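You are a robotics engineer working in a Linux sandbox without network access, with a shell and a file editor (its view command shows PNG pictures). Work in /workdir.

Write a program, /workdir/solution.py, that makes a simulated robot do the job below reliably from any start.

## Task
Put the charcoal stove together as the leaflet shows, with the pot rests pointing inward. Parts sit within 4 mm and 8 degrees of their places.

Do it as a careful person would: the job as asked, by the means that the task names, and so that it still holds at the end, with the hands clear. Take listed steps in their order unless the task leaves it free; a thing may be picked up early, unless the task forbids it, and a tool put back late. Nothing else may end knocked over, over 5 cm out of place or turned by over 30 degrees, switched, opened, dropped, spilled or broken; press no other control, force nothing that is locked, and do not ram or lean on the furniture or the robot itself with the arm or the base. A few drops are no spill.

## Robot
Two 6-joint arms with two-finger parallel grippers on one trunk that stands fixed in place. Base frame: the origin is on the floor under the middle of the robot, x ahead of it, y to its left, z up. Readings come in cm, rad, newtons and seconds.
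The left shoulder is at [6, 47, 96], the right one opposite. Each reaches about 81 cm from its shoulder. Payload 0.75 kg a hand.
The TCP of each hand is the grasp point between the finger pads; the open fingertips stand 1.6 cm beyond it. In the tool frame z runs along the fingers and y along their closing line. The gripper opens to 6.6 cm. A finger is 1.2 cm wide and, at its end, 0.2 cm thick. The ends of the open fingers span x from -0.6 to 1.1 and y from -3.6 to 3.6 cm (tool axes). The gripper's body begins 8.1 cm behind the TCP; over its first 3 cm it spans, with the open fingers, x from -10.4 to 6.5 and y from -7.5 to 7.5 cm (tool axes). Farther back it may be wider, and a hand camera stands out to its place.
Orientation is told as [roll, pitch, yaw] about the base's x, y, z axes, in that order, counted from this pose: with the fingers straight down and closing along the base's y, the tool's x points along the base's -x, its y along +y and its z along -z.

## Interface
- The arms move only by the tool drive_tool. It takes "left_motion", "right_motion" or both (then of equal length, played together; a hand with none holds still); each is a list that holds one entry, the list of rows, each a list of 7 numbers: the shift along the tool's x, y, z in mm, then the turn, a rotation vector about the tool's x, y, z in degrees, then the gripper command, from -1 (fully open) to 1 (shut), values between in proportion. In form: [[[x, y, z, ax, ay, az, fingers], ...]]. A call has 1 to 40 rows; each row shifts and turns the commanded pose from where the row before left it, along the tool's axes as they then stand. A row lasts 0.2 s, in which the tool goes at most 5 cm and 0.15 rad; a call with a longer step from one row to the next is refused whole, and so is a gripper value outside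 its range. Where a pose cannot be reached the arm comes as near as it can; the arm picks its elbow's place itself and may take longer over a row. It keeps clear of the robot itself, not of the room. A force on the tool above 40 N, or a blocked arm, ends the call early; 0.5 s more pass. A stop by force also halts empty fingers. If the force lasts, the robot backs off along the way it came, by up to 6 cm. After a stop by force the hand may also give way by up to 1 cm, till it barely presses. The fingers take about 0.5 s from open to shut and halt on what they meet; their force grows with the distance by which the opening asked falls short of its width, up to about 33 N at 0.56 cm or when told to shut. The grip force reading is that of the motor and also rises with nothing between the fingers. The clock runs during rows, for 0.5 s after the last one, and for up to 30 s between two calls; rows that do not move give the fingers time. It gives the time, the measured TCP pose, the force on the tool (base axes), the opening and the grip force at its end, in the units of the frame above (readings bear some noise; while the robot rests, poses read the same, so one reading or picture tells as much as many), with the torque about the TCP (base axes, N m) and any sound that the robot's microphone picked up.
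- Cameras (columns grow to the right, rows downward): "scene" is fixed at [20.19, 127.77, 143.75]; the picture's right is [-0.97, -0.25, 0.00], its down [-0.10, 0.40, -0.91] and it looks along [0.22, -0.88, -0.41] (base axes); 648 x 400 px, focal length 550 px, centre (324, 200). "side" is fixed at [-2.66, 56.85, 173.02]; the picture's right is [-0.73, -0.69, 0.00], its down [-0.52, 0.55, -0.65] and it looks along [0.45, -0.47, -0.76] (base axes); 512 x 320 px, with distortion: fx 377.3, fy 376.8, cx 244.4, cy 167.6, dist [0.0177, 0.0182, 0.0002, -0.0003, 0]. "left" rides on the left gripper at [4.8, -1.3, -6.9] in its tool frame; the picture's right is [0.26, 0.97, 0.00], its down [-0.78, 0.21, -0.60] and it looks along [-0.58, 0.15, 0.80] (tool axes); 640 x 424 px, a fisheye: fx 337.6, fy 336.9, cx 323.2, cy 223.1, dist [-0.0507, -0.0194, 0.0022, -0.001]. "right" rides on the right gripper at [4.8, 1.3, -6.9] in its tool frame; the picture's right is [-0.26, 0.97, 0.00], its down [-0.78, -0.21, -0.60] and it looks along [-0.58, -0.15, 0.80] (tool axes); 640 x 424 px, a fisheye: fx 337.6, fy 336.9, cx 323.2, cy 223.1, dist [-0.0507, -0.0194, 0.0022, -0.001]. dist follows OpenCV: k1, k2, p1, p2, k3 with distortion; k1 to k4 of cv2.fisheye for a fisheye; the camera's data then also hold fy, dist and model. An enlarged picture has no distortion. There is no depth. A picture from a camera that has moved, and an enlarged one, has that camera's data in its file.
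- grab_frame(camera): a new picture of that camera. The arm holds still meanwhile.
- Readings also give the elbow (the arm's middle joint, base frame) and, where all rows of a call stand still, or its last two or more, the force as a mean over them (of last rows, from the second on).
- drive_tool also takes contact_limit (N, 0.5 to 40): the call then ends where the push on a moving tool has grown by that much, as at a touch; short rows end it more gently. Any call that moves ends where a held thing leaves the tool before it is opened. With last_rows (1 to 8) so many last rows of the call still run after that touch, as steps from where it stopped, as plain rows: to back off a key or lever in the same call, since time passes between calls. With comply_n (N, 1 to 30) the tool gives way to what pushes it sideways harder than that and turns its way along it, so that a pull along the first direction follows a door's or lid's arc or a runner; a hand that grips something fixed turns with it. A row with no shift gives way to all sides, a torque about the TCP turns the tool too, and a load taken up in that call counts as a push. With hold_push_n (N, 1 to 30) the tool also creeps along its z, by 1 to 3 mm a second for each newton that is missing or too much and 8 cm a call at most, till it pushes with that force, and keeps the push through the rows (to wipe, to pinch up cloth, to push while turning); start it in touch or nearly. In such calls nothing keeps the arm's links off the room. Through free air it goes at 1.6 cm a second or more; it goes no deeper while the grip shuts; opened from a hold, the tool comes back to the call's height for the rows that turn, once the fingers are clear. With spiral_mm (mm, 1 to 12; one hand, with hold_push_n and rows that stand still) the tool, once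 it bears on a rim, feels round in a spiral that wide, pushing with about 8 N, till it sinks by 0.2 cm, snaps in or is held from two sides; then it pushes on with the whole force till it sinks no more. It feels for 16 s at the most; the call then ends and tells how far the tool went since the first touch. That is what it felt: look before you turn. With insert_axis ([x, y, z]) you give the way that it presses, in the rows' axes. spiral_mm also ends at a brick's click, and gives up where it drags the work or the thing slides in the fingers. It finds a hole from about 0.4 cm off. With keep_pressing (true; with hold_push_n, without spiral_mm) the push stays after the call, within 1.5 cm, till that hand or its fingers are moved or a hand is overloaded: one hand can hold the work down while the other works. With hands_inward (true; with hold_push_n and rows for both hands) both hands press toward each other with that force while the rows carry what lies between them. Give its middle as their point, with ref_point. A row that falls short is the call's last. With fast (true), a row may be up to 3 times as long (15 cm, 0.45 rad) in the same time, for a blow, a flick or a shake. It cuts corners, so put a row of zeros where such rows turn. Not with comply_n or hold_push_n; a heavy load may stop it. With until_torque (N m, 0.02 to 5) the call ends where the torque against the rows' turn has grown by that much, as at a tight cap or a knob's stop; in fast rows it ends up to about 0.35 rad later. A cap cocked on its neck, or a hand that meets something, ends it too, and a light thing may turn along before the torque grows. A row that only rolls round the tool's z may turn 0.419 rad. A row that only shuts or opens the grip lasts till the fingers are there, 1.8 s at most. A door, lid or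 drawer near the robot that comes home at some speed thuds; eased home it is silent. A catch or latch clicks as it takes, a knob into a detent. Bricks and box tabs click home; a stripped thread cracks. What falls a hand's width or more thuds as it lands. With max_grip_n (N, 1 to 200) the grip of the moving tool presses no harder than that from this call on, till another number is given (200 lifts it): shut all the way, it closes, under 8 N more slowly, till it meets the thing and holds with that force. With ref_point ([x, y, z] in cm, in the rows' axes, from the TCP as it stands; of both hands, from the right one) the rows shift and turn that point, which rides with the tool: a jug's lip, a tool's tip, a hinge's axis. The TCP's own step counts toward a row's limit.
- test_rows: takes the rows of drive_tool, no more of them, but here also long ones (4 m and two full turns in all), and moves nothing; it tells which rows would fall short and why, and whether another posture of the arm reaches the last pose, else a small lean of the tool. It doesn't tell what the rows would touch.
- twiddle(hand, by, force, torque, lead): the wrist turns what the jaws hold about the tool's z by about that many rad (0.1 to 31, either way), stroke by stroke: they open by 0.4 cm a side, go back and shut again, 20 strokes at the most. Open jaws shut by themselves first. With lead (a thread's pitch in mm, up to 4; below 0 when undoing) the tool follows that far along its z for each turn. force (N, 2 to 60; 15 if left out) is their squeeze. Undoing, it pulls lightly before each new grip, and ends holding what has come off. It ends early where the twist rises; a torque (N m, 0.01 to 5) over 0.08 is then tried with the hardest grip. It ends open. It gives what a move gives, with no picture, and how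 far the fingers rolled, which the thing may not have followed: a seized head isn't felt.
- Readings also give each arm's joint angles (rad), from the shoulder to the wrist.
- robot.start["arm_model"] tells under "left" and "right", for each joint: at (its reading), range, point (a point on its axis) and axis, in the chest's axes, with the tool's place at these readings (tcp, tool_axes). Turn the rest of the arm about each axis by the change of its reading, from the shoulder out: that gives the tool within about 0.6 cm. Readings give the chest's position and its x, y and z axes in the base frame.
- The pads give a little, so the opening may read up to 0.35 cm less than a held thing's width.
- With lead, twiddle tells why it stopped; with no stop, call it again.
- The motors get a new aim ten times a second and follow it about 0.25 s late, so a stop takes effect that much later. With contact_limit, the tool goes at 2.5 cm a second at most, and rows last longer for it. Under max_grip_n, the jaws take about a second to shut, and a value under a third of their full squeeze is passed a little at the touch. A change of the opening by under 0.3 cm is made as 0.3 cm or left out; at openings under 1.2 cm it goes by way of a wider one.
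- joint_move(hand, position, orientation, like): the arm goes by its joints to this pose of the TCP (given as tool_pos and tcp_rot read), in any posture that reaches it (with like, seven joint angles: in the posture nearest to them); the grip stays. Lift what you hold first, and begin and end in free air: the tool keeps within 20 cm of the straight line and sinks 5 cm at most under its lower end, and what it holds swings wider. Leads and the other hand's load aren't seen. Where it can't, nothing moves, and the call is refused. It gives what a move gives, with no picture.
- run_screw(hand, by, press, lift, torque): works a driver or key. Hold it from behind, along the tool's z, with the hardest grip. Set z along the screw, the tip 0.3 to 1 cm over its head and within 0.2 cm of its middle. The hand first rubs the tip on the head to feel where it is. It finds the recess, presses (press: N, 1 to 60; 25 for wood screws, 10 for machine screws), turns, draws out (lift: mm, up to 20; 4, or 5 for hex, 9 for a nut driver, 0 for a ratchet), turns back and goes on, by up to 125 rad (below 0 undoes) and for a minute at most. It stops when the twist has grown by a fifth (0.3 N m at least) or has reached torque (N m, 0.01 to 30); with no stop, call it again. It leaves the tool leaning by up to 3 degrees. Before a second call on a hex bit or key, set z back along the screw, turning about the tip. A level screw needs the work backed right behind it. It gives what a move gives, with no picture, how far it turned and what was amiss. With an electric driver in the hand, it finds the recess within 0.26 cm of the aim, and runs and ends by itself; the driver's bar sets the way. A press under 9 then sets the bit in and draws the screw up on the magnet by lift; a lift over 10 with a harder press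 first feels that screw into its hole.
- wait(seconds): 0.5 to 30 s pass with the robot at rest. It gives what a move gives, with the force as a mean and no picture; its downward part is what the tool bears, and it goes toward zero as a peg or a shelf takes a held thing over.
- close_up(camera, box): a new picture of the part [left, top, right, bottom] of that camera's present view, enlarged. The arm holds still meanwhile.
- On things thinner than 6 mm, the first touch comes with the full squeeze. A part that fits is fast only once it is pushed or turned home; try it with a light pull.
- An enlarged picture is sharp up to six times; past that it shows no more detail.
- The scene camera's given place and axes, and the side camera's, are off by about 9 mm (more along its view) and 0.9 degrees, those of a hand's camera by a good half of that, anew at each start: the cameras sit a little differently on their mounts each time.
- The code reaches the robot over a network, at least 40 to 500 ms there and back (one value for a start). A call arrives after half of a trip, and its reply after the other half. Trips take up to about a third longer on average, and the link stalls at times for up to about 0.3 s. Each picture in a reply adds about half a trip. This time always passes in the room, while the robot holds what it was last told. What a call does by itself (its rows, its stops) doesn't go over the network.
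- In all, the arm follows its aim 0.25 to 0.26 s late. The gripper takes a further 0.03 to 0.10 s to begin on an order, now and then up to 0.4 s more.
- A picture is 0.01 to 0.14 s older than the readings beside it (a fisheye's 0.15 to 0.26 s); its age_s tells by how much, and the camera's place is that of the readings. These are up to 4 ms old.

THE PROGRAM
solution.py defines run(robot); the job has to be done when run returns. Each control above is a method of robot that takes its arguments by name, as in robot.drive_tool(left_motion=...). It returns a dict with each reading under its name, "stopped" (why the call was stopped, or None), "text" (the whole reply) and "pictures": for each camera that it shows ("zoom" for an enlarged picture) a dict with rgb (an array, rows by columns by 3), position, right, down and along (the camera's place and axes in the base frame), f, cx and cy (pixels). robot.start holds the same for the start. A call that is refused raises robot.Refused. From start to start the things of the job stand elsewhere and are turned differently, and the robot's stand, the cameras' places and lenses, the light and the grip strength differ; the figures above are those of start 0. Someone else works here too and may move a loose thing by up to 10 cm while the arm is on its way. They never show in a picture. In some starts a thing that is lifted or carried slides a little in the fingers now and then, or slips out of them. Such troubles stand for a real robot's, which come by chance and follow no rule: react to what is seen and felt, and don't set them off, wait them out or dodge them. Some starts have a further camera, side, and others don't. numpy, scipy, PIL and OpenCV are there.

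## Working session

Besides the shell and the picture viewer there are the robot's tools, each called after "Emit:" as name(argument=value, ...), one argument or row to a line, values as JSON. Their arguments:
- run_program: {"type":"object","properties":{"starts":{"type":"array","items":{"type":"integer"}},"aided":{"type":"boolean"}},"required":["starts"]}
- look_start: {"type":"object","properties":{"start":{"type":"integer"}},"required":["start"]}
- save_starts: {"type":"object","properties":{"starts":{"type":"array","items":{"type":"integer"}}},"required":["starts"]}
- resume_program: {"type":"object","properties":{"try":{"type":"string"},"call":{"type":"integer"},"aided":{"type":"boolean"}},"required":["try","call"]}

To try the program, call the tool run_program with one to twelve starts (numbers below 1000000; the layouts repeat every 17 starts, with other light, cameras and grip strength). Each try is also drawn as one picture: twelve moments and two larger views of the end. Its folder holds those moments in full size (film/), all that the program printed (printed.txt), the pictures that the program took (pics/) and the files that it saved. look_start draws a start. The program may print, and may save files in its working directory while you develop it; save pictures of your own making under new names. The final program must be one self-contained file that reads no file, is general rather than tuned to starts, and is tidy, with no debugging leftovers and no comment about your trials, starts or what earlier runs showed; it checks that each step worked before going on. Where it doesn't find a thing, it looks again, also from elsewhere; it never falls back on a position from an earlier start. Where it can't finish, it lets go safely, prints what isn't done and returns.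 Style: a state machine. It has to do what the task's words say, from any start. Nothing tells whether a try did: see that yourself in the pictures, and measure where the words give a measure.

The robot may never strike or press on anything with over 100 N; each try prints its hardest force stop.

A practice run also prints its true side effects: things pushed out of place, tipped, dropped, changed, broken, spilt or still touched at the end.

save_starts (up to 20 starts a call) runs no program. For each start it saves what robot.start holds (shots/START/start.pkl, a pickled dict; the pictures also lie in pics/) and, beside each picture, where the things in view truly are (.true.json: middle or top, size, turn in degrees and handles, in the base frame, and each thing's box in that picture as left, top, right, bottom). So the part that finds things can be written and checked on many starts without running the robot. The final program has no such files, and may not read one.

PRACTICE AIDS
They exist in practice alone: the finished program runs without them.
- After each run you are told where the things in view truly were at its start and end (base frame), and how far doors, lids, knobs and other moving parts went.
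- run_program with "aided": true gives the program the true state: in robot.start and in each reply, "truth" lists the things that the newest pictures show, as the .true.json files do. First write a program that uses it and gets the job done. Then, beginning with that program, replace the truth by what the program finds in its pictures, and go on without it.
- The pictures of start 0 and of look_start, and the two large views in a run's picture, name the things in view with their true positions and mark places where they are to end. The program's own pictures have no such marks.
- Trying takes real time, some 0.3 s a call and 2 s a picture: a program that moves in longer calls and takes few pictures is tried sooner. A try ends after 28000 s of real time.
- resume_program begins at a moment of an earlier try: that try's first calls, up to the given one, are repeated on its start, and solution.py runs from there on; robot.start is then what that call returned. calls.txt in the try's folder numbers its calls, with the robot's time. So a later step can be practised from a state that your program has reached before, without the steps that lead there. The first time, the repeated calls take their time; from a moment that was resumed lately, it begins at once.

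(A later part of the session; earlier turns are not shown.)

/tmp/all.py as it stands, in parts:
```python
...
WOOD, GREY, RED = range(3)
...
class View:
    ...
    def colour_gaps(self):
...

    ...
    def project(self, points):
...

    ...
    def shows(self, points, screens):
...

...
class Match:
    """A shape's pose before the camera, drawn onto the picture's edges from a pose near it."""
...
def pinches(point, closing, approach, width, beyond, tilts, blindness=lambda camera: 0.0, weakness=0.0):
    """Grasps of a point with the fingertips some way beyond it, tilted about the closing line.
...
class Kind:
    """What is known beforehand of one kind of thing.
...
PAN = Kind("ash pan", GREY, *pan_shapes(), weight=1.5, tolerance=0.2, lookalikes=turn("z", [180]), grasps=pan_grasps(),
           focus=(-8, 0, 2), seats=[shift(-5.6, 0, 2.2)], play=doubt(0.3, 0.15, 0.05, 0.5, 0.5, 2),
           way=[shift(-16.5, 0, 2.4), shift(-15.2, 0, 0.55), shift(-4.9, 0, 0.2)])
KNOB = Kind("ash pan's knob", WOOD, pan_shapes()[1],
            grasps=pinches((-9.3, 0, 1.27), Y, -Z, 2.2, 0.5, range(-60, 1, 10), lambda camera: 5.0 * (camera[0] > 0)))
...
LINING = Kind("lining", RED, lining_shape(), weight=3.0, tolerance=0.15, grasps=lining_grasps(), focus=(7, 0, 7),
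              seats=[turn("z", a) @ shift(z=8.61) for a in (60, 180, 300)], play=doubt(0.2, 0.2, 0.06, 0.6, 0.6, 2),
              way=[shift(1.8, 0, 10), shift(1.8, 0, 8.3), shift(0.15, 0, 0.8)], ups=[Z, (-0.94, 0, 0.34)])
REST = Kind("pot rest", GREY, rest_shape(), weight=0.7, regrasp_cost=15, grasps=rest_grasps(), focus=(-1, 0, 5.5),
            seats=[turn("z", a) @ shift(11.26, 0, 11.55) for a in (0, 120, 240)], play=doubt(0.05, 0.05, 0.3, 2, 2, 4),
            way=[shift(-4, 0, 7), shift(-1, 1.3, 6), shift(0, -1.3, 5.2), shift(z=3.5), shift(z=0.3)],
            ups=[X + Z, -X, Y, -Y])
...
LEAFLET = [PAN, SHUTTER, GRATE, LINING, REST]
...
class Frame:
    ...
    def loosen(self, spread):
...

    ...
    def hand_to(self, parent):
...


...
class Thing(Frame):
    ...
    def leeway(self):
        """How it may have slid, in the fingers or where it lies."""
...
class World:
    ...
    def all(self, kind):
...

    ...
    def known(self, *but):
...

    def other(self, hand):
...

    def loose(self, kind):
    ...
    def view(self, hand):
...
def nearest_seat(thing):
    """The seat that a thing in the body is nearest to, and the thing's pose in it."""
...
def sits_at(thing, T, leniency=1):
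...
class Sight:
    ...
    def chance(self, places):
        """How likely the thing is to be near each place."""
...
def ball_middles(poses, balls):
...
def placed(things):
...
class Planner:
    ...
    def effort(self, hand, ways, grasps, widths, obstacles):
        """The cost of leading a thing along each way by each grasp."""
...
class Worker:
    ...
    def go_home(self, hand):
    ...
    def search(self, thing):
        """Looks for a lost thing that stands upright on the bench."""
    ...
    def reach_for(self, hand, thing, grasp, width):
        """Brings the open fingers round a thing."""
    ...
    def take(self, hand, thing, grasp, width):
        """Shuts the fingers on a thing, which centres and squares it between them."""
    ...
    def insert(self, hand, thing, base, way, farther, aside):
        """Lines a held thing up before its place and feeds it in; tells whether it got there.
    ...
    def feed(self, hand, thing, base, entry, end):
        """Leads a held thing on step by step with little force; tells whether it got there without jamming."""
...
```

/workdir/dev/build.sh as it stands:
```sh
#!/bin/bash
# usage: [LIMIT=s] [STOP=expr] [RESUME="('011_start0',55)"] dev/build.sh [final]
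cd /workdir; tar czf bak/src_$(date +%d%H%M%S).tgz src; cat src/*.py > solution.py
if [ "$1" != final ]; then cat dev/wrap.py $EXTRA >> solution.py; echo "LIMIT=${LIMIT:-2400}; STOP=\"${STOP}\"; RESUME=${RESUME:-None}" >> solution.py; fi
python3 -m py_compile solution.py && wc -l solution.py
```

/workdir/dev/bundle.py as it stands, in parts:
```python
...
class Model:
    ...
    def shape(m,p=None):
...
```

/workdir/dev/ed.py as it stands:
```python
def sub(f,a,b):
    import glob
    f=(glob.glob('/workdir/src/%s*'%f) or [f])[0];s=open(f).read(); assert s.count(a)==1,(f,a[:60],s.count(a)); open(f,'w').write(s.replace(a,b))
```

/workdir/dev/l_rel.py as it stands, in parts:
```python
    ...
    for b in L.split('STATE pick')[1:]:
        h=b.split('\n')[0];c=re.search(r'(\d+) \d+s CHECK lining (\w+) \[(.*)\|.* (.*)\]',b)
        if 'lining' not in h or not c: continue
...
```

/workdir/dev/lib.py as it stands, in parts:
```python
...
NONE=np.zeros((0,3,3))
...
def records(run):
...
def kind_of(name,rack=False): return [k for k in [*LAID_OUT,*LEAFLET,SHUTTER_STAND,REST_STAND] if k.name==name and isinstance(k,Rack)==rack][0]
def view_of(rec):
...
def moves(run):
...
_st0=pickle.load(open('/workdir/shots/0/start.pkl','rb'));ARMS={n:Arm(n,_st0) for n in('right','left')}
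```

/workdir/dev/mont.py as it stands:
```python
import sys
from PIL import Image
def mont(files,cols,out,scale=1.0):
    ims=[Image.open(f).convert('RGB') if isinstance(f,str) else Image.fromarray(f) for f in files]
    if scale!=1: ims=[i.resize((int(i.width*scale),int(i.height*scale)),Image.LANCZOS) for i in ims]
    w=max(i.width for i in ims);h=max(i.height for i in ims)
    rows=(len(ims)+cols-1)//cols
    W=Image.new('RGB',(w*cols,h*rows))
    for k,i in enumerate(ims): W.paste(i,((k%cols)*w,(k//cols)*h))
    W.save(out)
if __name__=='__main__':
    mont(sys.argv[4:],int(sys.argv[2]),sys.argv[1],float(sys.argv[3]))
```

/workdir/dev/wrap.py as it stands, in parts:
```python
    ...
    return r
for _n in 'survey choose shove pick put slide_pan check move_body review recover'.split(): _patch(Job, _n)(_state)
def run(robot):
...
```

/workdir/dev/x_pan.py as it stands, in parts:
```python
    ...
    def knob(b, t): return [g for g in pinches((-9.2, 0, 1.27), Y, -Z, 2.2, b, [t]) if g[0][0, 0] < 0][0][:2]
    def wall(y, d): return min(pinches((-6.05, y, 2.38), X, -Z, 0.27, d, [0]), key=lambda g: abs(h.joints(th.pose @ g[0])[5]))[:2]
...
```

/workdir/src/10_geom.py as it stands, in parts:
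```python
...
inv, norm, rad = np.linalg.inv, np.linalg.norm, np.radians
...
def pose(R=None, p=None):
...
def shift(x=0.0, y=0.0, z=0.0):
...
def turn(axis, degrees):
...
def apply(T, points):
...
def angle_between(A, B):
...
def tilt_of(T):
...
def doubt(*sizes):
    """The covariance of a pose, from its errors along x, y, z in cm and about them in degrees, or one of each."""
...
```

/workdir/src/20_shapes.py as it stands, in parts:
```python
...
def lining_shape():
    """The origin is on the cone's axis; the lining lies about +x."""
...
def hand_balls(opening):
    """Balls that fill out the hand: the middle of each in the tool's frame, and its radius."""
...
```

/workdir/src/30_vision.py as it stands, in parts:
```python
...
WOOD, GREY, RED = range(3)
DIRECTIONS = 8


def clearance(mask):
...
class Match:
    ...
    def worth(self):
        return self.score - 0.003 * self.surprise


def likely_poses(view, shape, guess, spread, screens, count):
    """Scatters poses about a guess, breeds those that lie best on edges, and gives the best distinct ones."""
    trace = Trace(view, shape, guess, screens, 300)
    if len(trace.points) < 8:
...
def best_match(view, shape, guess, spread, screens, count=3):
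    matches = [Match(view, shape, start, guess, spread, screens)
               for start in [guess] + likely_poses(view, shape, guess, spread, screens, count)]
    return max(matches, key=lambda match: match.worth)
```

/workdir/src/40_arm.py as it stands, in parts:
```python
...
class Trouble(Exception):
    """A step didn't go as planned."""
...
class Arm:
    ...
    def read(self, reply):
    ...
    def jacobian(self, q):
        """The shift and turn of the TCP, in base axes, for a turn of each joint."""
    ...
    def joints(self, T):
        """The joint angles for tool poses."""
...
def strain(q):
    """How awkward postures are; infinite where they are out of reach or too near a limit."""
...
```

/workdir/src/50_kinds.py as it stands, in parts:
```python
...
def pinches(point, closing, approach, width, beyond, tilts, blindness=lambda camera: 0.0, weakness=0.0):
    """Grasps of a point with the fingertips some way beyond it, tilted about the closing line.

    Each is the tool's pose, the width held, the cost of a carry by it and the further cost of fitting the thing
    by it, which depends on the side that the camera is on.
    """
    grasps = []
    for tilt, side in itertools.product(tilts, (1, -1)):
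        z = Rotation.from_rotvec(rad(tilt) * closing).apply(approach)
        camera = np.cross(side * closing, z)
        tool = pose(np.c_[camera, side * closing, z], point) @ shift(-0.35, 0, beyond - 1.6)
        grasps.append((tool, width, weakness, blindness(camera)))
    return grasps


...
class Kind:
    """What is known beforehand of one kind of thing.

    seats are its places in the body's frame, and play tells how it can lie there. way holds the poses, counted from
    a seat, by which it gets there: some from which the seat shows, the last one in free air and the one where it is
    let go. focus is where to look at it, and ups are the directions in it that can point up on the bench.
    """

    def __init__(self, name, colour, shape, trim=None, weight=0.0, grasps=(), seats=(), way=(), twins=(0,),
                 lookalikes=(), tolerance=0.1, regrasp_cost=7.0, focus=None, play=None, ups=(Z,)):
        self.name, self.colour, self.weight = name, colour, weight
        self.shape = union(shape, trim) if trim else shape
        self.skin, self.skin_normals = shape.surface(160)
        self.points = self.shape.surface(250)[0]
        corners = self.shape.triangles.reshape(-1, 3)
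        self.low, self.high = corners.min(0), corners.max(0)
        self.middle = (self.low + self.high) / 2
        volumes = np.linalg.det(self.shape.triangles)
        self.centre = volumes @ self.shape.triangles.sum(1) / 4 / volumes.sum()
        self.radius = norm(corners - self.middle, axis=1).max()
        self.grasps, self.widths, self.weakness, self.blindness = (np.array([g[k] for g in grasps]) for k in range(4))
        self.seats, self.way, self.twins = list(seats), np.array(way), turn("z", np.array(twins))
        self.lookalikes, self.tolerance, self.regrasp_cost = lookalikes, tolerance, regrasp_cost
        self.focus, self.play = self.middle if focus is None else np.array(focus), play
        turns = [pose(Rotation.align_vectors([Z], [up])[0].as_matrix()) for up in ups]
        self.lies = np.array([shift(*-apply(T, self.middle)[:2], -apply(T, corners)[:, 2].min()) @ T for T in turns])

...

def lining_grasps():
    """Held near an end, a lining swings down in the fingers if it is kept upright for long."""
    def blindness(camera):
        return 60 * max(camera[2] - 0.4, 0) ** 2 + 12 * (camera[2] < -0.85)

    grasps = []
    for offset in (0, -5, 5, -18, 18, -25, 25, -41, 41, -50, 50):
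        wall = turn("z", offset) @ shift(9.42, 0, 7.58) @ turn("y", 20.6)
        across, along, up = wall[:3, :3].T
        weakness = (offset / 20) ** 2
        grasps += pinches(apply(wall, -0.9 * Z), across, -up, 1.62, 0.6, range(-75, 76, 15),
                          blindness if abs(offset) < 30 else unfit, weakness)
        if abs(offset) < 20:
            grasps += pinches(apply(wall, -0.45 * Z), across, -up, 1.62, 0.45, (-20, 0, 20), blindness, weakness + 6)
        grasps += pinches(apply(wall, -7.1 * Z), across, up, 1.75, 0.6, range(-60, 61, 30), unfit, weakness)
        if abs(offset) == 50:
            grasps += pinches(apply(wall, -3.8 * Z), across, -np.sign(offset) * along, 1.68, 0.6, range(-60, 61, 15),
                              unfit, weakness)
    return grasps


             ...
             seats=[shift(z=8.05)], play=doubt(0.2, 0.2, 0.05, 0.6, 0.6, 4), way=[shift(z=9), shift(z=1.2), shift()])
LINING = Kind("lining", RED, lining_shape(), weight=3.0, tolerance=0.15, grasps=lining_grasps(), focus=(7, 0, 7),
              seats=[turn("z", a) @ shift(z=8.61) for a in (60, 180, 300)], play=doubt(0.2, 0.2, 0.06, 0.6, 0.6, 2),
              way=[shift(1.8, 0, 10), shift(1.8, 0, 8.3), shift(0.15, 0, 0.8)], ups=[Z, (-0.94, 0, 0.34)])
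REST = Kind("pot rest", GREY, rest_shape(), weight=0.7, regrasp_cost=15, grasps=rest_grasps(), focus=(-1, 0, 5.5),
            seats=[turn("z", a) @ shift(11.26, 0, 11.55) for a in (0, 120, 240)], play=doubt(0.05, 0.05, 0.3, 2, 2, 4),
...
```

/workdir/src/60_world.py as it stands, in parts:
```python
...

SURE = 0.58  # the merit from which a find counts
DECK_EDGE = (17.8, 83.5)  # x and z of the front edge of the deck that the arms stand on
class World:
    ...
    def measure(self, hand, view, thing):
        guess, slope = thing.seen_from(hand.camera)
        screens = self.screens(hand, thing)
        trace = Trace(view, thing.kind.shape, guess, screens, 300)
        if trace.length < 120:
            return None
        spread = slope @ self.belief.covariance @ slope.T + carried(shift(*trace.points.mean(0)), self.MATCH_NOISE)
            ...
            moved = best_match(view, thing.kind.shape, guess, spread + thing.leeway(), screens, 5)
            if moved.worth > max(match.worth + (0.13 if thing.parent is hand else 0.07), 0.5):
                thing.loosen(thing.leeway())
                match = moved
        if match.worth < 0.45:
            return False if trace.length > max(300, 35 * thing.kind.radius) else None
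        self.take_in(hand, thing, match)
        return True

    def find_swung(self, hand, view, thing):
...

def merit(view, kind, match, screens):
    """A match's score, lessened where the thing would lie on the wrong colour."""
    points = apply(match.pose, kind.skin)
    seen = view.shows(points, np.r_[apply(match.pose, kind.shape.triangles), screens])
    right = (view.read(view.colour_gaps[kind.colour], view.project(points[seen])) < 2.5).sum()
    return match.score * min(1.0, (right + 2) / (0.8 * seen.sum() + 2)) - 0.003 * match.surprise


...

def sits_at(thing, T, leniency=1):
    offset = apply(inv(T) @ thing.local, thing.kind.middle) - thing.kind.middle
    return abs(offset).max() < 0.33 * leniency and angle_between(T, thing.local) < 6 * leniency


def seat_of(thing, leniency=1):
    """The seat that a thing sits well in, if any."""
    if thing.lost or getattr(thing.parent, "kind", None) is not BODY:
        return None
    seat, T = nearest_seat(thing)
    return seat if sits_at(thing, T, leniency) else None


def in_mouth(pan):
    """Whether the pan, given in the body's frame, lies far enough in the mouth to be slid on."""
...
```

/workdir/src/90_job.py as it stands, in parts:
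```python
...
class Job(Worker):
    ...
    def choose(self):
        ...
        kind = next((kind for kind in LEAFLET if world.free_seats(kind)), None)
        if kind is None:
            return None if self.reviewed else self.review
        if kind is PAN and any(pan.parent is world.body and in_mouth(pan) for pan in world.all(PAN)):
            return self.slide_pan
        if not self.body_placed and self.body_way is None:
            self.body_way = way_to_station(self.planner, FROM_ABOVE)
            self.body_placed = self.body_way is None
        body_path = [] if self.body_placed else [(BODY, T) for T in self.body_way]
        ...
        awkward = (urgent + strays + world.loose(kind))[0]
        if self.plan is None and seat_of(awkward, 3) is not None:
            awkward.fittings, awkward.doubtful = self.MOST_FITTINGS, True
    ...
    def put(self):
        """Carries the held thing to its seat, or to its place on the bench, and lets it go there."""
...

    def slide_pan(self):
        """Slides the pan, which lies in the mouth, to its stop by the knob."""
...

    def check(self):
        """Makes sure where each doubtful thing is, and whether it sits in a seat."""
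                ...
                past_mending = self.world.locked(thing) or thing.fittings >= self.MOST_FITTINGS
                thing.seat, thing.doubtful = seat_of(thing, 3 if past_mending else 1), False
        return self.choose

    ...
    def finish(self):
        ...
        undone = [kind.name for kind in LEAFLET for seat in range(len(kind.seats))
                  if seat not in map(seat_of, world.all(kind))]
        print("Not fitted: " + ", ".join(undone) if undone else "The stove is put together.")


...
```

```bash
cd /workdir; cat > dev/t.py <<'E'
from ed import sub
sub('30','''        return self.score - 0.003 * self.surprise
''','''        return self.score - 0.003 * self.surprise

    def worth_beside(self, other):
        """The worth, with the edges that show in another match and not in this one counted as met by chance."""
        return min(self.worth, CHANCE + (self.worth - CHANCE) * (self.length + 1) / (0.95 * other.length + 1))
''')
sub('30','DIRECTIONS = 8\n','DIRECTIONS = 8\nCHANCE = 0.3  # the score of edges that are laid anywhere\n')
sub('30','''    return max(matches, key=lambda match: match.worth)''','''    return max(matches, key=lambda match: match.worth_beside(matches[0]))''')
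sub('60','''            if moved.worth > max(match.worth + (0.13 if thing.parent is hand else 0.07), 0.5):
                thing.loosen(thing.leeway())
                match = moved
        if match.worth < 0.45:
            return''','''            if moved.worth_beside(match) > max(match.worth + (0.13 if thing.parent is hand else 0.07), 0.5):
                thing.loosen(thing.leeway())
                match = moved
        if match.worth < 0.45 or (match.worth < 0.62 and thing.parent is not hand
                                  and colour_share(view, thing.kind, match.pose, screens, 0) < 0.4):
            return''')
sub('60','''def merit(view, kind, match, screens):
    """A match's score, lessened where the thing would lie on the wrong colour."""
    points = apply(match.pose, kind.skin)
    seen = view.shows(points, np.r_[apply(match.pose, kind.shape.triangles), screens])
    right = (view.read(view.colour_gaps[kind.colour], view.project(points[seen])) < 2.5).sum()
    return match.score * min(1.0, (right + 2) / (0.8 * seen.sum() + 2)) - 0.003 * match.surprise
''','''def colour_share(view, kind, T, screens, reach):
    """How much of a thing at a pose before the camera lies within some pixels of its colour."""
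    points = apply(T, kind.skin)
    seen = view.shows(points, np.r_[apply(T, kind.shape.triangles), screens])
    right = (view.read(view.colour_gaps[kind.colour], view.project(points[seen])) <= reach).sum()
    return min(1.0, (right + 2) / (0.8 * seen.sum() + 2))


def merit(view, kind, match, screens):
    """A match's score, lessened where the thing would lie on the wrong colour."""
    return match.score * colour_share(view, kind, match.pose, screens, 2.5) - 0.003 * match.surprise
''')
E
dev/py t.py; cat > dev/t.py <<'E'
"""weak but accepted sightings, with their colour share; the last offsets before a release"""
from lib import *
import re,collections
last=collections.defaultdict(list)
for run in sorted(glob.glob('/workdir/runs/02[5-9]*/log.txt')):
    L=open(run).read();run=run.split('/')[-2];R=records(run)
    for b in L.split('STATE pick')[1:]:
        b=b.split('STATE check')[0];o=re.findall(r'off beside (\S+)',b)
        if 'to body' in b.split('\n')[0] and 'TROUBLE' not in b: last[re.search(r'\) (.*) (left|right)',b)[1]].append(float(o[-1]))
    for n,name,m in re.findall(r'(\d+) \d+s +see . ([a-z\' ]+) True \[([\d. ]+)\] \[[^]]*\] \n',L):
        if max(map(float,m.split()))>=.62: continue
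        rec=R[int(n)];v=view_of(rec);th=rec['after'][4];out=[]
        for i,(k,r,T) in enumerate(th):
            if k!=name: continue
            sc=np.concatenate([NONE]+[apply(T,kind_of(k,r).shape.triangles) for j,(k,r,T) in enumerate(th) if j!=i])
            w=Match(v,kind_of(k,r).shape,T,T,doubt(.05,.5),sc)
            if w.length>110 and w.worth<.64: out.append(round(float(colour_share(v,kind_of(k,r),T,sc,0)),2))
        if out and min(out)<.6: print(run,n,name,m,out)
for k,a in last.items(): print(k,len(a),np.percentile(a,[50,90,97,100]))
E
dev/py t.py
```

```text
027_start3 7 ash pan 0.41 0.5  [0.39]
027_start3 10 ash pan 0.47 0.6  [0.46]
029_start38 11 grate 0.55 0.58 [0.56]
029_start38 412 pot rest 0.49 0.49 [0.31]
ash pan 20 [0.15 0.21 0.23 0.23]
shutter 20 [0.11 0.16 0.17 0.19]
grate 19 [0.12 0.15 0.2  0.25]
lining 61 [0.15 0.31 0.35 0.4 ]
pot rest 55 [0.07 0.19 0.54 0.61]
```

```bash
cd /workdir; cat > dev/t.py <<'E'
from ed import sub
sub('60','screens, 0) < 0.4):','screens, 0) < 0.5):')
sub('80','''                return False
        return True

    def let_go''','''                return False
        return beside < 0.35 + thing.kind.tolerance

    def let_go''')
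sub('60','''def sits_at(thing, T, leniency=1):
    offset = apply(inv(T) @ thing.local, thing.kind.middle) - thing.kind.middle
    return abs(offset).max() < 0.33 * leniency and angle_between(T, thing.local) < 6 * leniency


def seat_of(thing, leniency=1):
    """The seat that a thing sits well in, if any."""
''','''def sits_at(thing, T, within=None):
    """Whether a thing is within some cm of a pose, or else within its kind's margin; a cm counts as 20 degrees."""
    offset = max(norm(apply(thing.local - T, thing.kind.middle)), angle_between(T, thing.local) / 20)
    return offset < (within or thing.kind.margin)


def seat_of(thing, within=None):
    """The seat that a thing sits well in, if any."""
''')
sub('60','sits_at(thing, T, leniency) else','sits_at(thing, T, within) else')
sub('50','''    let go. focus is where to look at it, and ups are the directions in it that can point up on the bench.
''','''    let go. It is lined up to within tolerance, and left alone once it sits within margin. focus is where to look at
    it, and ups are the directions in it that can point up on the bench.
''')
sub('50','tolerance=0.1, regrasp_cost=7.0,','tolerance=0.1, margin=0.38, regrasp_cost=7.0,')
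sub('50','self.lookalikes, self.tolerance, self.regrasp_cost = lookalikes, tolerance, regrasp_cost','self.lookalikes, self.tolerance, self.margin, self.regrasp_cost = lookalikes, tolerance, margin, regrasp_cost')
sub('50','''def lining_grasps():''','''def lining_wall(offset):
    """A frame on a lining's top edge, some degrees off its middle, with x across the wall and z up along it."""
    return turn("z", offset) @ shift(9.42, 0, 7.58) @ turn("y", 20.6)


def brim_grasps():
    """Shallow grasps of the part of a lining that stands out of the body."""
    return [grasp for offset in range(-30, 31, 10) for wall in [lining_wall(offset)]
            for grasp in pinches(apply(wall, -0.45 * Z), wall[:3, 0], -wall[:3, 2], 1.62, 0.45, range(-40, 41, 20),
                                 weakness=6 + (offset / 20) ** 2)]


def lining_grasps():''')
sub('50','''    grasps = []
    for offset in (0, -5,''','''    grasps = brim_grasps()
    for offset in (0, -5,''')
sub('50','''        wall = turn("z", offset) @ shift(9.42, 0, 7.58) @ turn("y", 20.6)
        across''','''        wall = lining_wall(offset)
        across''')
sub('50','''        if abs(offset) < 20:
            grasps += pinches(apply(wall, -0.45 * Z), across, -up, 1.62, 0.45, (-20, 0, 20), blindness, weakness + 6)
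''','')
sub('50','''LINING = Kind("lining", RED, lining_shape(), weight=3.0, tolerance=0.15, grasps=lining_grasps(), focus=(7, 0, 7),
              seats=[turn("z", a) @ shift(z=8.61) for a in (60, 180, 300)], play=doubt(0.2, 0.2, 0.06, 0.6, 0.6, 2),
              way=[shift(1.8, 0, 10), shift(1.8, 0, 8.3), shift(0.15, 0, 0.8)], ups=[Z, (-0.94, 0, 0.34)])
''','''LINING = Kind("lining", RED, lining_shape(), weight=3.0, tolerance=0.15, margin=0.26, grasps=lining_grasps(),
              seats=[turn("z", a) @ shift(z=8.61) for a in (60, 180, 300)], play=doubt(0.2, 0.2, 0.06, 0.6, 0.6, 2),
              way=[shift(1.8, 0, 10), shift(1.8, 0, 8.3), shift(z=0.8)], focus=(7, 0, 7), ups=[Z, (-0.94, 0, 0.34)])
BRIM = Kind("lining's brim", RED, lining_shape(), grasps=brim_grasps(), way=[shift(z=0.4), shift(z=0.05)])
''')
s=open('/workdir/src/90_job.py').read()
a=s.index('    def slide_pan(self):');b=s.index('    def check(self):')
s=s[:a]+'''    def take_in_place(self, part, hold):
        """Grips a part that lies near its seat by one of these grasps, and gives the hand."""
        world, part.fittings, self.reviewed = self.world, part.fittings + 1, False
        way = np.array([part.local, nearest_seat(part)[1]])
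        costs = hold.weakness + hold.blindness + [
            self.planner.effort(hand, world.body.pose @ way[None], hold.grasps, hold.widths,
                                placed(world.known(part)))[0] for hand in world.hands]
        if np.isinf(costs.min()):
            raise Trouble("the %s is out of reach" % hold.name)
        hand, grasp = (some[k] for some, k in zip((world.hands, hold.grasps), divmod(costs.argmin(), costs.shape[1])))
        self.go_home(world.other(hand))
        self.reach_for(hand, part, grasp, hold.widths[0])
        self.take(hand, part, grasp, hold.widths[0])
        return hand

    def slide_pan(self):
        """Slides the pan, which lies in the mouth, to its stop by the knob."""
        body, seat = self.world.body, shift(0.15, 0, 0.1) @ PAN.seats[0]
        pan, = self.world.all(PAN)
        hand = self.take_in_place(pan, KNOB)
        try:
            self.feed(hand, pan, body, shift(min((inv(body.pose) @ pan.pose - seat)[0, 3], -1.6)) @ seat, seat)
        finally:
            pan.hand_to(body)
            pan.put(body, shift(min((pan.local - PAN.seats[0])[0, 3], 0)) @ PAN.seats[0], PAN.play)
            pan.doubtful = True
        self.let_go([hand])
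        return self.check

    def centre_lining(self):
        """Lifts a lining that stands a little off its place by a hair, and sets it right."""
        body, lining = self.world.body, next(filter(in_bay, self.world.loose(LINING)))
        seat, lining.doubtful = nearest_seat(lining)[1], True
        hand = self.take_in_place(lining, BRIM)
        try:
            self.insert(hand, lining, body, seat @ BRIM.way, 0, 0)
        finally:
            lining.put(body, seat, LINING.play)
        self.let_go([hand])
        return self.check

'''+s[b:]
open('/workdir/src/90_job.py','w').write(s)
sub('90','''            return self.slide_pan
''','''            return self.slide_pan
        if kind is LINING and any(map(in_bay, world.loose(LINING))):
            return self.centre_lining
''')
sub('90','''        if kind is None:
            return None if self.reviewed else self.review
''','''        if not self.reviewed and (kind is None or kind is REST and not self.linings_reviewed):
            return self.review
        if kind is None:
            return None
''')
sub('90','seat_of(awkward, 3)','seat_of(awkward, NEAR)')
sub('90','seat_of(thing, 3 if past_mending else 1)','seat_of(thing, NEAR if past_mending else None)')
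sub('90','''                  if seat not in map(seat_of, world.all(kind))]''','''                  if all(seat_of(thing, ALLOWED) != seat for thing in world.all(kind))]''')
sub('60','''def in_mouth(pan):''','''def in_bay(lining):
    return seat_of(lining, NEAR) is not None and tilt_of(lining.local) < 3


def in_mouth(pan):''')
sub('60','''SURE = 0.58 ''','''ALLOWED, NEAR = 0.4, 1.0  # how far off its seat a part counts as fitted, and as taking that seat up
SURE = 0.58 ''')
E
dev/py t.py; grep -n "reviewed" src/*.py
```

```text
src/90_job.py:15:        self.troubles, self.failed_grasps, self.body_placed, self.reviewed = 0, [], False, False
src/90_job.py:63:        if not self.reviewed and (kind is None or kind is REST and not self.linings_reviewed):
src/90_job.py:120:        self.reviewed = False
src/90_job.py:156:        world, part.fittings, self.reviewed = self.world, part.fittings + 1, False
src/90_job.py:246:        self.reviewed = True
```

```bash
cd /workdir; cat > dev/t.py <<'E'
from ed import sub
sub('90','''        if not self.reviewed and (kind is None or kind is REST and not self.linings_reviewed):
            return self.review
        if kind is None:
            return None
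''','''        if kind is None:
            return None if self.reviewed else self.review
''')
sub('90','''            thing.put(base, shift(z=-thing.kind.way[-1][2, 3]) @ way[-1], thing.kind.play)
''','''            self.world.doubt_fitted([thing.kind])
            thing.put(base, shift(z=-thing.kind.way[-1][2, 3]) @ way[-1], thing.kind.play)
''')
sub('90','''            lining.put(body, seat, LINING.play)
''','''            lining.put(body, seat, LINING.play)
            self.world.doubt_fitted([LINING])
''')
sub('90','''        parts = [thing for thing in world.things if thing.parent is world.body]
        for thing in parts:
            thing.loosen(thing.kind.play / 4)
            thing.doubtful = True
''','''        parts = world.doubt_fitted(LEAFLET)
''')
sub('60','''    def niches(self, thing):''','''    def doubt_fitted(self, kinds):
        """Asks for a new look at the parts of these kinds in the body, and gives them."""
        parts = [thing for thing in self.known() if thing.parent is self.body and thing.kind in kinds]
        for part in parts:
            part.loosen(part.kind.play / 4)
            part.doubtful = True
        return parts

    def niches(self, thing):''')
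E
dev/py t.py; cat > dev/x_refit.py <<'E'
_seat_of = seat_of
def seat_of(thing, within=None):
    return None if thing.kind is LINING and thing.fittings == 1 and not within else _seat_of(thing, within)
E
sed -i "s/slide_pan check/slide_pan centre_lining check/" dev/wrap.py; LIMIT=3600 EXTRA=dev/x_refit.py dev/build.sh; awk 'length>120{print FILENAME":"FNR": "length}' src/*.py
```

```text
2531 solution.py
```

Emit:
run_program(
  starts=[38,34,35,42],
  aided=true,
)

```text
start 38: the program ran to its end; ended at 1018 s after 562 calls; force stops 0; side effects: none; picture: runs/030_start38/film.png
truly, at the start (base frame, cm): ash pan middle [38.6, -22.0, 75.2], turned -105.0 degrees; air shutter middle [37.0, -35.0, 78.9], turned -90.0 degrees; cast grate middle [35.0, 22.4, 75.2], turned 177.0 degrees; clay lining middle [60.6, 22.7, 77.8], turned -67.0 degrees; clay lining middle [55.0, 39.3, 77.8], turned 134.0 degrees; clay lining middle [35.0, 39.8, 77.8], turned -20.0 degrees; pot rest middle [53.4, -24.0, 78.5], turned 0.0 degrees; pot rest middle [53.4, -30.0, 78.5], turned 0.0 degrees; pot rest middle [53.4, -36.0, 78.5], turned 0.0 degrees; stove body middle [53.5, 0.0, 81.3], turned -90.0 degrees
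truly, at the end (base frame, cm): ash pan middle [30.5, 0.0, 77.4], turned -134.0 degrees; air shutter middle [26.9, 3.7, 79.9], turned 46.0 degrees; cast grate middle [35.9, -5.0, 83.2], turned 46.0 degrees; clay lining middle [34.6, -11.3, 86.4], turned -104.0 degrees; clay lining middle [31.2, -0.5, 86.4], turned 136.0 degrees; clay lining middle [42.3, -3.1, 86.4], turned 15.0 degrees; pot rest middle [27.7, -7.5, 88.7], turned -164.0 degrees; pot rest middle [42.1, -11.0, 88.7], turned -44.0 degrees; pot rest middle [38.0, 3.3, 88.7], turned 76.0 degrees
The stove is put together.

start 34: the program ran to its end; ended at 840 s after 566 calls; force stops 0; side effects: none; picture: runs/030_start34/film.png
truly, at the start (base frame, cm): ash pan middle [33.1, -22.0, 75.2], turned -1.0 degrees; air shutter middle [42.0, -35.0, 78.9], turned -90.0 degrees; cast grate middle [37.4, 14.5, 75.2], turned 84.0 degrees; clay lining middle [54.5, 24.5, 77.8], turned 79.0 degrees; clay lining middle [69.0, 43.4, 77.8], turned -84.0 degrees; clay lining middle [42.0, 40.3, 77.8], turned 31.0 degrees; pot rest middle [58.4, -24.0, 78.5], turned 0.0 degrees; pot rest middle [58.4, -30.0, 78.5], turned 0.0 degrees; pot rest middle [58.4, -36.0, 78.5], turned 0.0 degrees; stove body middle [58.5, 0.0, 81.3], turned -90.0 degrees
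truly, at the end (base frame, cm): ash pan middle [33.6, -2.5, 77.4], turned -132.0 degrees; air shutter middle [30.0, 1.0, 79.9], turned 48.0 degrees; cast grate middle [39.4, -7.4, 83.2], turned -133.0 degrees; clay lining middle [34.5, -3.0, 86.4], turned 138.0 degrees; clay lining middle [37.9, -13.8, 86.4], turned -102.0 degrees; clay lining middle [45.5, -5.5, 86.4], turned 18.0 degrees; pot rest middle [45.6, -13.1, 88.7], turned -42.0 degrees; pot rest middle [31.1, -10.0, 88.7], turned -162.0 degrees; pot rest middle [41.1, 1.0, 88.7], turned 78.0 degrees
The stove is put together.

start 35: the program ran to its end; ended at 922 s after 586 calls; force stops 0; side effects: none; picture: runs/030_start35/film.png
truly, at the start (base frame, cm): ash pan middle [34.6, -10.7, 75.2], turned 177.0 degrees; air shutter middle [37.0, -35.0, 78.9], turned -90.0 degrees; cast grate middle [32.5, 16.6, 75.2], turned -100.0 degrees; clay lining middle [51.5, 22.4, 77.8], turned -96.0 degrees; clay lining middle [55.3, 42.3, 77.8], turned -18.0 degrees; clay lining middle [36.7, 50.2, 77.8], turned -50.0 degrees; pot rest middle [53.4, -24.0, 78.5], turned 0.0 degrees; pot rest middle [53.4, -30.0, 78.5], turned 0.0 degrees; pot rest middle [53.4, -36.0, 78.5], turned 0.0 degrees; stove body middle [53.5, 0.0, 81.3], turned -90.0 degrees
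truly, at the end (base frame, cm): ash pan middle [29.3, -10.3, 77.4], turned -53.0 degrees; air shutter middle [25.3, -13.5, 79.9], turned 127.0 degrees; cast grate middle [35.3, -5.9, 83.2], turned -53.0 degrees; clay lining middle [34.4, 0.3, 86.4], turned 97.0 degrees; clay lining middle [30.1, -9.8, 86.4], turned -144.0 degrees; clay lining middle [41.1, -8.7, 86.4], turned -24.0 degrees; pot rest middle [36.3, -14.6, 88.7], turned -83.0 degrees; pot rest middle [27.4, -2.6, 88.7], turned 157.0 degrees; pot rest middle [42.1, -0.9, 88.7], turned 37.0 degrees
Trouble: stopped in row 9 (left hand): the held thing left the tool; the commanded pose is now the measured one
Trouble: stopped in row 6 (left hand): the held thing left the tool; the commanded pose is now the measured one
The stove is put together.

start 42: the program ran to its end; ended at 839 s after 580 calls; force stops 0; side effects: none; picture: runs/030_start42/film.png
truly, at the start (base frame, cm): ash pan middle [63.6, -27.6, 75.2], turned -4.0 degrees; air shutter middle [37.0, -35.0, 78.9], turned -90.0 degrees; cast grate middle [30.2, 4.9, 75.2], turned 84.0 degrees; clay lining middle [67.1, 21.6, 77.8], turned -110.0 degrees; clay lining middle [62.9, 38.2, 77.8], turned -65.0 degrees; clay lining middle [35.6, 30.6, 77.8], turned 90.0 degrees; pot rest middle [53.4, -24.0, 78.5], turned 0.0 degrees; pot rest middle [53.4, -30.0, 78.5], turned 0.0 degrees; pot rest middle [53.4, -36.0, 78.5], turned 0.0 degrees; stove body middle [53.5, 0.0, 81.3], turned -90.0 degrees
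truly, at the end (base frame, cm): ash pan middle [30.8, -2.9, 77.4], turned -135.0 degrees; air shutter middle [27.3, 0.7, 79.9], turned 45.0 degrees; cast grate middle [36.1, -8.0, 83.2], turned -135.0 degrees; clay lining middle [42.4, -6.4, 86.4], turned 15.0 degrees; clay lining middle [34.4, -14.4, 86.4], turned -105.0 degrees; clay lining middle [31.5, -3.5, 86.4], turned 135.0 degrees; pot rest middle [27.8, -10.4, 88.7], turned -165.0 degrees; pot rest middle [42.2, -14.1, 88.7], turned -45.0 degrees; pot rest middle [38.3, 0.2, 88.7], turned 75.0 degrees
The stove is put together.
```

```bash
cd /workdir; for s in 38 34 35 42; do r=030_start$s; grep -E "STATE centre|CHECK lining|STATE pick.*lining" runs/$r/log.txt | sed -E 's/^[0-9]+ [0-9]+s //; s/STATE pick.*/PICK/; s/STATE centre.*/CENTRE/; s/CHECK lining //; s/\|.* (.*)\]/|\1]/' | tr '\n' ' '; echo; dev/py judge.py $r; done; a=$(grep -n "STATE centre" runs/030_start42/log.txt | tail -1 | cut -d: -f1); sed -n "$a,$((a+60))p" runs/030_start42/log.txt | grep -E "move|fingers|off" | cut -c1-110 | head -30
```

```text
PICK None [-0.01 -0.02 0.05|-1.5] CENTRE 1 [0.04 -0.03 0.04|-0.2] PICK None [-0.01 -0.07 0.04|-1.9] 1 [0.04 -0.00 0.05|-0.3] CENTRE 0 [0.04 0.03 0.02|-0.4] 1 [-0.03 0.02 0.02|-0.1] PICK 0 [0.08 0.05 0.08|-0.6] 1 [-0.01 -0.03 0.04|-0.5] None [-0.15 0.13 0.05|-0.9] CENTRE 0 [0.11 0.04 0.13|-0.8] 1 [0.07 0.01 0.08|-0.4] 2 [-0.02 0.19 0.06|-0.0] 
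030_start38 561 p0(0 -1 0|0 0) s0(0 1 0|0 0) g0(0 1 0|0 0) l2(1 3 0|0 0) l1(1 0 0|0 0) l0(0 2 0|-1 0) r2(2 1 0|0 2) r0(0 1 0|0 2) r1(1 0 0|0 2) body tilt 0
PICK None [0.03 -0.21 0.01|-0.9] CENTRE 1 [-0.12 -0.09 0.02|0.2] PICK None [-0.16 0.08 0.04|0.2] 1 [-0.08 -0.09 0.04|0.2] CENTRE 0 [-0.03 -0.10 0.04|-0.0] 1 [-0.07 -0.10 0.07|0.2] PICK PICK None [-0.05 0.09 0.02|0.2] 0 [0.02 -0.07 0.10|0.5] 1 [-0.07 -0.07 0.09|0.1] CENTRE 2 [-0.02 0.06 0.04|0.3] 0 [0.01 -0.14 0.14|0.3] 1 [-0.06 -0.03 0.11|0.3] 
030_start34 565 p0(0 -2 0|0 0) s0(0 0 0|0 0) g0(1 0 0|-1 0) l1(2 0 0|0 0) l2(0 0 0|0 0) l0(1 -2 0|0 0) r0(-1 0 0|0 2) r2(0 0 0|0 2) r1(1 -1 0|0 2) body tilt 0
PICK None [-0.06 -0.02 0.02|-1.0] CENTRE 0 [-0.16 0.13 0.01|-0.1] PICK None [0.09 -0.21 0.06|-2.6] 0 [-0.13 0.08 0.06|-0.2] CENTRE 1 [-0.13 -0.12 0.05|-0.8] 0 [-0.12 0.06 0.11|-0.3] PICK None [0.10 -0.13 0.05|-0.3] 1 [-0.08 -0.07 0.12|-1.0] 0 [-0.16 0.13 0.14|-0.4] CENTRE 2 [-0.08 -0.01 0.04|-0.3] 1 [-0.07 -0.10 0.15|-1.1] 0 [-0.15 0.14 0.16|-0.4] 
030_start35 584 p0(1 3 0|0 0) s0(1 1 0|0 0) g0(1 2 0|0 0) l0(-2 -1 0|0 0) l1(2 2 0|-1 0) l2(-2 1 0|-1 0) r2(0 1 0|0 2) r1(1 1 0|0 2) r0(-1 1 0|0 2) body tilt 0
PICK None [0.00 -0.20 0.02|-1.9] CENTRE 1 [-0.02 0.02 0.06|-0.3] PICK None [-0.08 0.21 0.05|0.1] 1 [-0.06 0.06 0.13|-0.2] CENTRE 2 [-0.01 -0.01 0.02|0.1] 1 [-0.01 0.11 0.13|-0.2] PICK PICK 2 [0.01 -0.05 0.07|0.1] 1 [-0.01 0.07 0.15|-0.5] None [-0.11 0.05 0.08|-0.1] CENTRE 2 [0.04 -0.07 0.09|-0.3] 1 [-0.08 -0.00 0.15|-0.5] 0 [-0.05 -0.08 0.06|-0.0] 
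030_start42 579 p0(0 -1 0|0 0) s0(1 0 0|0 0) g0(0 1 0|0 0) l0(0 -1 0|0 0) l2(0 1 0|0 0) l1(2 0 0|0 0) r2(1 0 0|0 2) r0(0 1 0|0 2) r1(1 -1 0|0 2) body tilt 0
438 645s   fingers [('r', 4.02, 4.0, 0.0)]
439 651s   move r [ 47.1 -11.2  96.3] err [0.09 0.11 0.03] F [-6. -3. -1.]
441 652s   move r [ 46.3 -10.4  93.4] err [-0.   -0.12 -0.24] F [3. 1. 1.]
442 652s    off beside 0.23 short -0.17
443 654s   move r [45.6 -9.4 91.6] err [-0.04  0.01  0.01] F [ 1. -0.  2.]
444 654s    off beside 0.05 short -0.00
445 656s   fingers [('r', 0.0, 1.68, 22.8)]
446 657s   move r [45.6 -9.5 91.9] err [-0.1  -0.12 -0.46] F [-6. -4. -3.]
447 657s    off beside 0.49 short 0.13
448 659s   move r [45.7 -9.6 91.5] err [ 0.05 -0.15 -0.26] F [6. 3. 1.]
449 659s    off beside 0.26 short -0.23
450 660s   move r [45.6 -9.6 91.5] err [ 0.02 -0.13 -0.23] F [ 5.  3. -1.]
451 660s    off beside 0.20 short -0.23
452 662s   move r [45.6 -9.6 91.5] err [-0.01 -0.09 -0.26] F [ 6.  3. -1.]
453 662s    off beside 0.12 short -0.23
454 663s   move r [45.6 -9.6 91.5] err [ 0.   -0.05  0.09] F [2. 0. 3.]
455 663s    off beside 0.12 short 0.11
456 664s   fingers [('r', 2.74, 2.74, 0.1)]
457 666s   move r [ 46.9 -11.4  96.7] err [-0.06  0.16  0.42] F [ 0. -0. -1.]
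458 668s   move r [ 42.8 -19.  104.8] err [-0.   -0.    0.12] F [6. 2. 1.]
459 670s   fingers [('r', 6.6, 6.6, 0.0)]
461 672s   move r [ 39.3  -7.4 105. ] err [-0.11  0.08  0.  ] F [-4. -4. -1.]
463 676s   move r [ 45.2 -14.8 105.2] err [ 0.02 -0.06  0.13] F [4. 3. 1.]
465 678s   fingers [('r', 3.6, 3.6, 0.1)]
467 690s   move r [ 54.2 -29.8  87.7] err [-0.17  0.24 -0.18] F [-4. -1.  2.]
469 692s   move r [ 54.5 -30.2  84.8] err [-0.02 -0.06  0.02] F [0. 1. 2.]
470 692s    off beside 0.05 short 0.03
471 693s   move r [ 54.7 -30.1  82.4] err [0.   0.01 0.02] F [-0. -1.  2.]
```

```bash
cd /workdir; grep -n "joint_move" runs/028_start34/calls.txt runs/028_start42/calls.txt; ls runs/028_start34/pics/*.png | xargs -n1 basename | sed 's/.png//; s/_right/r/; s/_left/l/' | head -110 | tail -90 | tr '\n' ' '; echo; grep grab runs/028_start34/calls.txt | head -106 | tail -90 | cut -d' ' -f1 | tr '\n' ' '
```

```text
runs/028_start34/calls.txt:43:43 90.8 s joint_move
runs/028_start34/calls.txt:63:63 135.8 s joint_move
runs/028_start34/calls.txt:252:252 414.4 s joint_move
runs/028_start42/calls.txt:199:199 313.2 s joint_move
runs/028_start42/calls.txt:200:200 313.9 s joint_move
runs/028_start42/calls.txt:343:343 532.5 s joint_move
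041r 043r 047r 050r 052r 060r 062r 065r 067r 071r 073r 076r 078r 086r 090r 092r 094r 097r 100r 102r 105r 107r 109r 111r 113r 116r 118r 120r 122r 128r 133l 135l 137l 139l 142l 145l 147l 149l 151l 157l 162r 164r 166r 169r 173r 175r 177r 179r 181r 183r 185r 187r 190r 192r 194r 196r 198r 200r 202r 204r 206r 209r 214r 219l 221l 223l 225l 228l 231l 233l 238l 243r 245r 247r 250l 252l 254l 257l 273l 276l 279l 281l 283l 286l 291l 293l 296l 298l 301l 304l 
31 33 36 38 40 46 48 50 52 55 57 59 61 68 71 73 75 78 80 82 84 86 88 90 92 94 96 98 100 105 109 111 113 115 118 120 122 124 126 131 135 137 139 142 145 147 149 151 153 155 157 159 161 163 165 167 169 171 173 175 177 179 184 188 190 192 194 197 199 201 206 210 212 214 217 219 221 223 238 241 243 245 247 250 255 257 259 261 264 266 
```

```bash
cd /workdir; dev/py pp.py 028_start34 4 .5 47 50 52 60 65 71 76 78 86 90 94 97
```

```text
(no output)
```

View /workdir/pics/a.png

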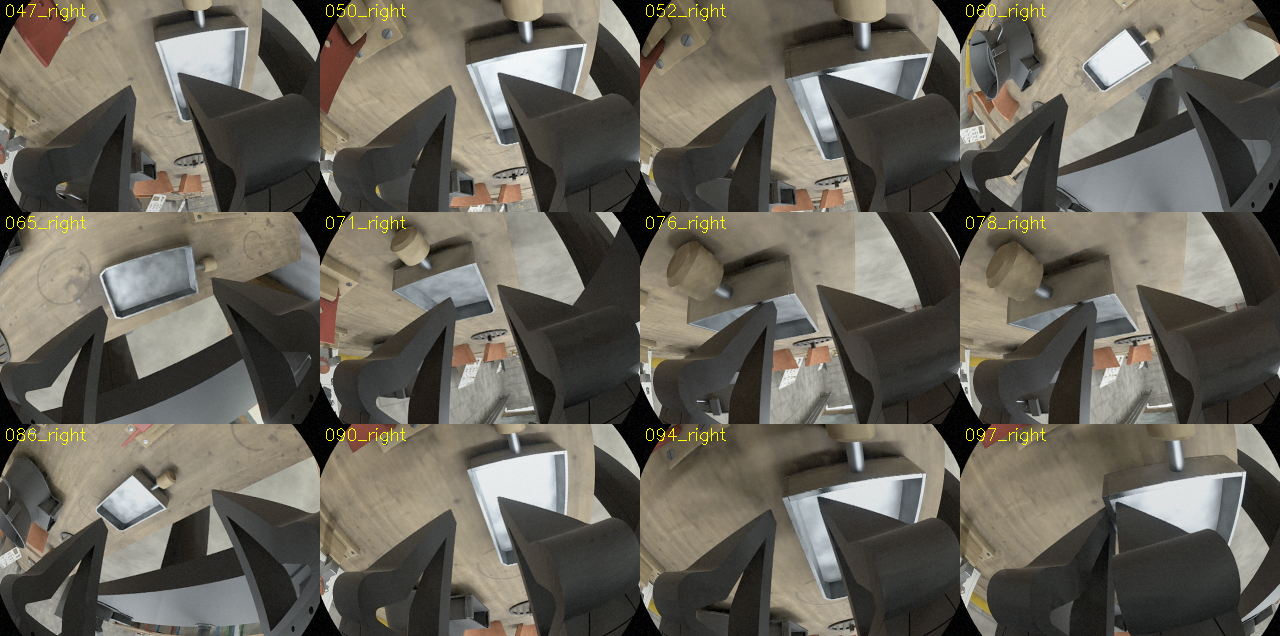

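```bash
cd /workdir; cat > dev/t.py <<'E'
from lib import *
def cam(p): return pose(Rotation.from_matrix(np.c_[p['right'],p['down'],p['along']]).as_matrix(),p['position'])
A=ARMS['right'];M=inv(A.read_pose)@cam(_st0['pictures']['right'])
def amp(A,q):
    J=A.jacobian(q).copy();J[:3]/=100
    return norm(inv(J.T)[:3]*FR,axis=0).sum()
FR=np.array([1.2,1.5,1.2,.3,.3,.15])
for n in (52,71,73,76,78,94):
    T=cam(json.load(open('/workdir/runs/028_start34/pics/%03d_right.json'%n)))@inv(M);q=A.joints(T)
    b=hand_balls(2.7);m=ball_middles(T,b)
    print(n,T[:3,3],T[:3,2],q,strain(q).round(1),'amp %.0f'%amp(A,q),'lowest',(m[:,2]-b[:,3])[32:].min().round(1))
rows=[]
for run in glob.glob('/workdir/runs/02[5679]*')+glob.glob('/workdir/runs/030*'):
    for m in moves(run.split('/')[-1]): rows.append((amp(ARMS[m[1]],m[6]),norm(m[-2]),m[6][4],m[6][2]))
r=np.array(rows)
for lo,hi in ((0,12),(12,15),(15,18),(18,22),(22,26),(26,32),(32,45),(45,999)):
    s=r[(r[:,0]>=lo)&(r[:,0]<hi)]
    if len(s): print(lo,hi,len(s),np.percentile(s[:,1],[50,90,100]),'wrist',np.percentile(s[:,2],[0,50]),'elbow',np.percentile(s[:,3],[0,50,100]))
for lo,hi in ((0,.3),(.3,.45),(.45,.6),(.6,1)):
    s=r[(r[:,2]>=lo)&(r[:,2]<hi)]
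    if len(s): print('wrist',lo,hi,len(s),np.percentile(s[:,1],[50,90,100]))
E
dev/py t.py; sed -n 53,66p runs/028_start34/calls.txt | tr '\n' ';'; ls runs/028_start34/film
```

```text
53 124.0 s drive_tool;54 127.1 s drive_tool;55 127.3 s grab_frame;56 129.1 s drive_tool;57 129.3 s grab_frame;58 131.2 s drive_tool;59 131.4 s grab_frame;60 132.9 s drive_tool;61 133.1 s grab_frame;62 134.9 s drive_tool;63 135.8 s joint_move;64 137.1 s drive_tool;65 139.1 s drive_tool;66 143.1 s drive_tool;00_0s.png
01_28s.png
02_70s.png
03_96s.png
04_139s.png
05_202s.png
06_257s.png
07_362s.png
08_457s.png
09_569s.png
10_780s.png
11_840s.pngTraceback (most recent call last):
  File "/workdir/dev/t.py", line 3, in <module>
    A=ARMS['right'];M=inv(A.read_pose)@cam(_st0['pictures']['right'])
                                           ^^^^
NameError: name '_st0' is not defined
```

```bash
cd /workdir; sed -i '1a from lib import _st0' dev/t.py; dev/py t.py
```

```text
52 [ 36.25 -24.48  76.49] [ 0.03  0.3  -0.95] [ 0.51  0.43  2.15  0.6   0.46 -1.61] 0.1 amp 17 lowest 81.0
71 [ 27.73 -28.6   80.72] [ 0.03  0.6  -0.8 ] [ 0.3   0.17  2.59  1.37  0.61 -2.49] 0.3 amp 21 lowest 82.5
73 [ 27.65 -26.65  77.96] [ 0.02  0.59 -0.81] [ 0.38  0.3   2.56  1.57  0.58 -2.64] 0.4 amp 21 lowest 79.8
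76 [ 28.34 -24.84  76.92] [ 0.04  0.62 -0.79] [ 0.43  0.37  2.53  1.74  0.58 -2.77] 0.5 amp 20 lowest 78.5
78 [ 29.03 -23.68  76.89] [ 0.04  0.62 -0.78] [ 0.46  0.39  2.49  1.75  0.58 -2.75] 0.5 amp 20 lowest 78.4
94 [ 37.98 -22.62  76.7 ] [ 0.06  0.14 -0.99] [ 0.61  0.47  2.    0.17  0.55 -1.07] 0.0 amp 15 lowest 82.2
12 15 173 [ 2.37  6.02 15.24] wrist [0.7 1.1] elbow [1.66 1.84 1.99]
15 18 3092 [ 3.96  6.87 16.71] wrist [0.27 0.98] elbow [1.19 1.49 2.41]
18 22 2113 [ 3.35  8.16 18.26] wrist [0.2  1.15] elbow [0.95 1.12 2.58]
22 26 584 [ 6.19  9.6  18.54] wrist [0.16 1.17] elbow [0.81 0.91 1.39]
26 32 127 [ 7.28 11.86 20.87] wrist [0.3 1.2] elbow [0.68 0.76 0.88]
32 45 18 [ 9.11 11.33 14.49] wrist [1.02 1.28] elbow [0.54 0.66 0.68]
45 999 2 [7.57 9.19 9.59] wrist [1.36 1.75] elbow [0.33 0.4  0.47]
wrist 0 0.3 36 [ 5.11 11.92 14.76]
wrist 0.3 0.45 84 [ 3.1   5.8  15.92]
wrist 0.45 0.6 308 [ 3.61  6.38 13.86]
wrist 0.6 1 1992 [ 4.33 10.92 20.87]
```

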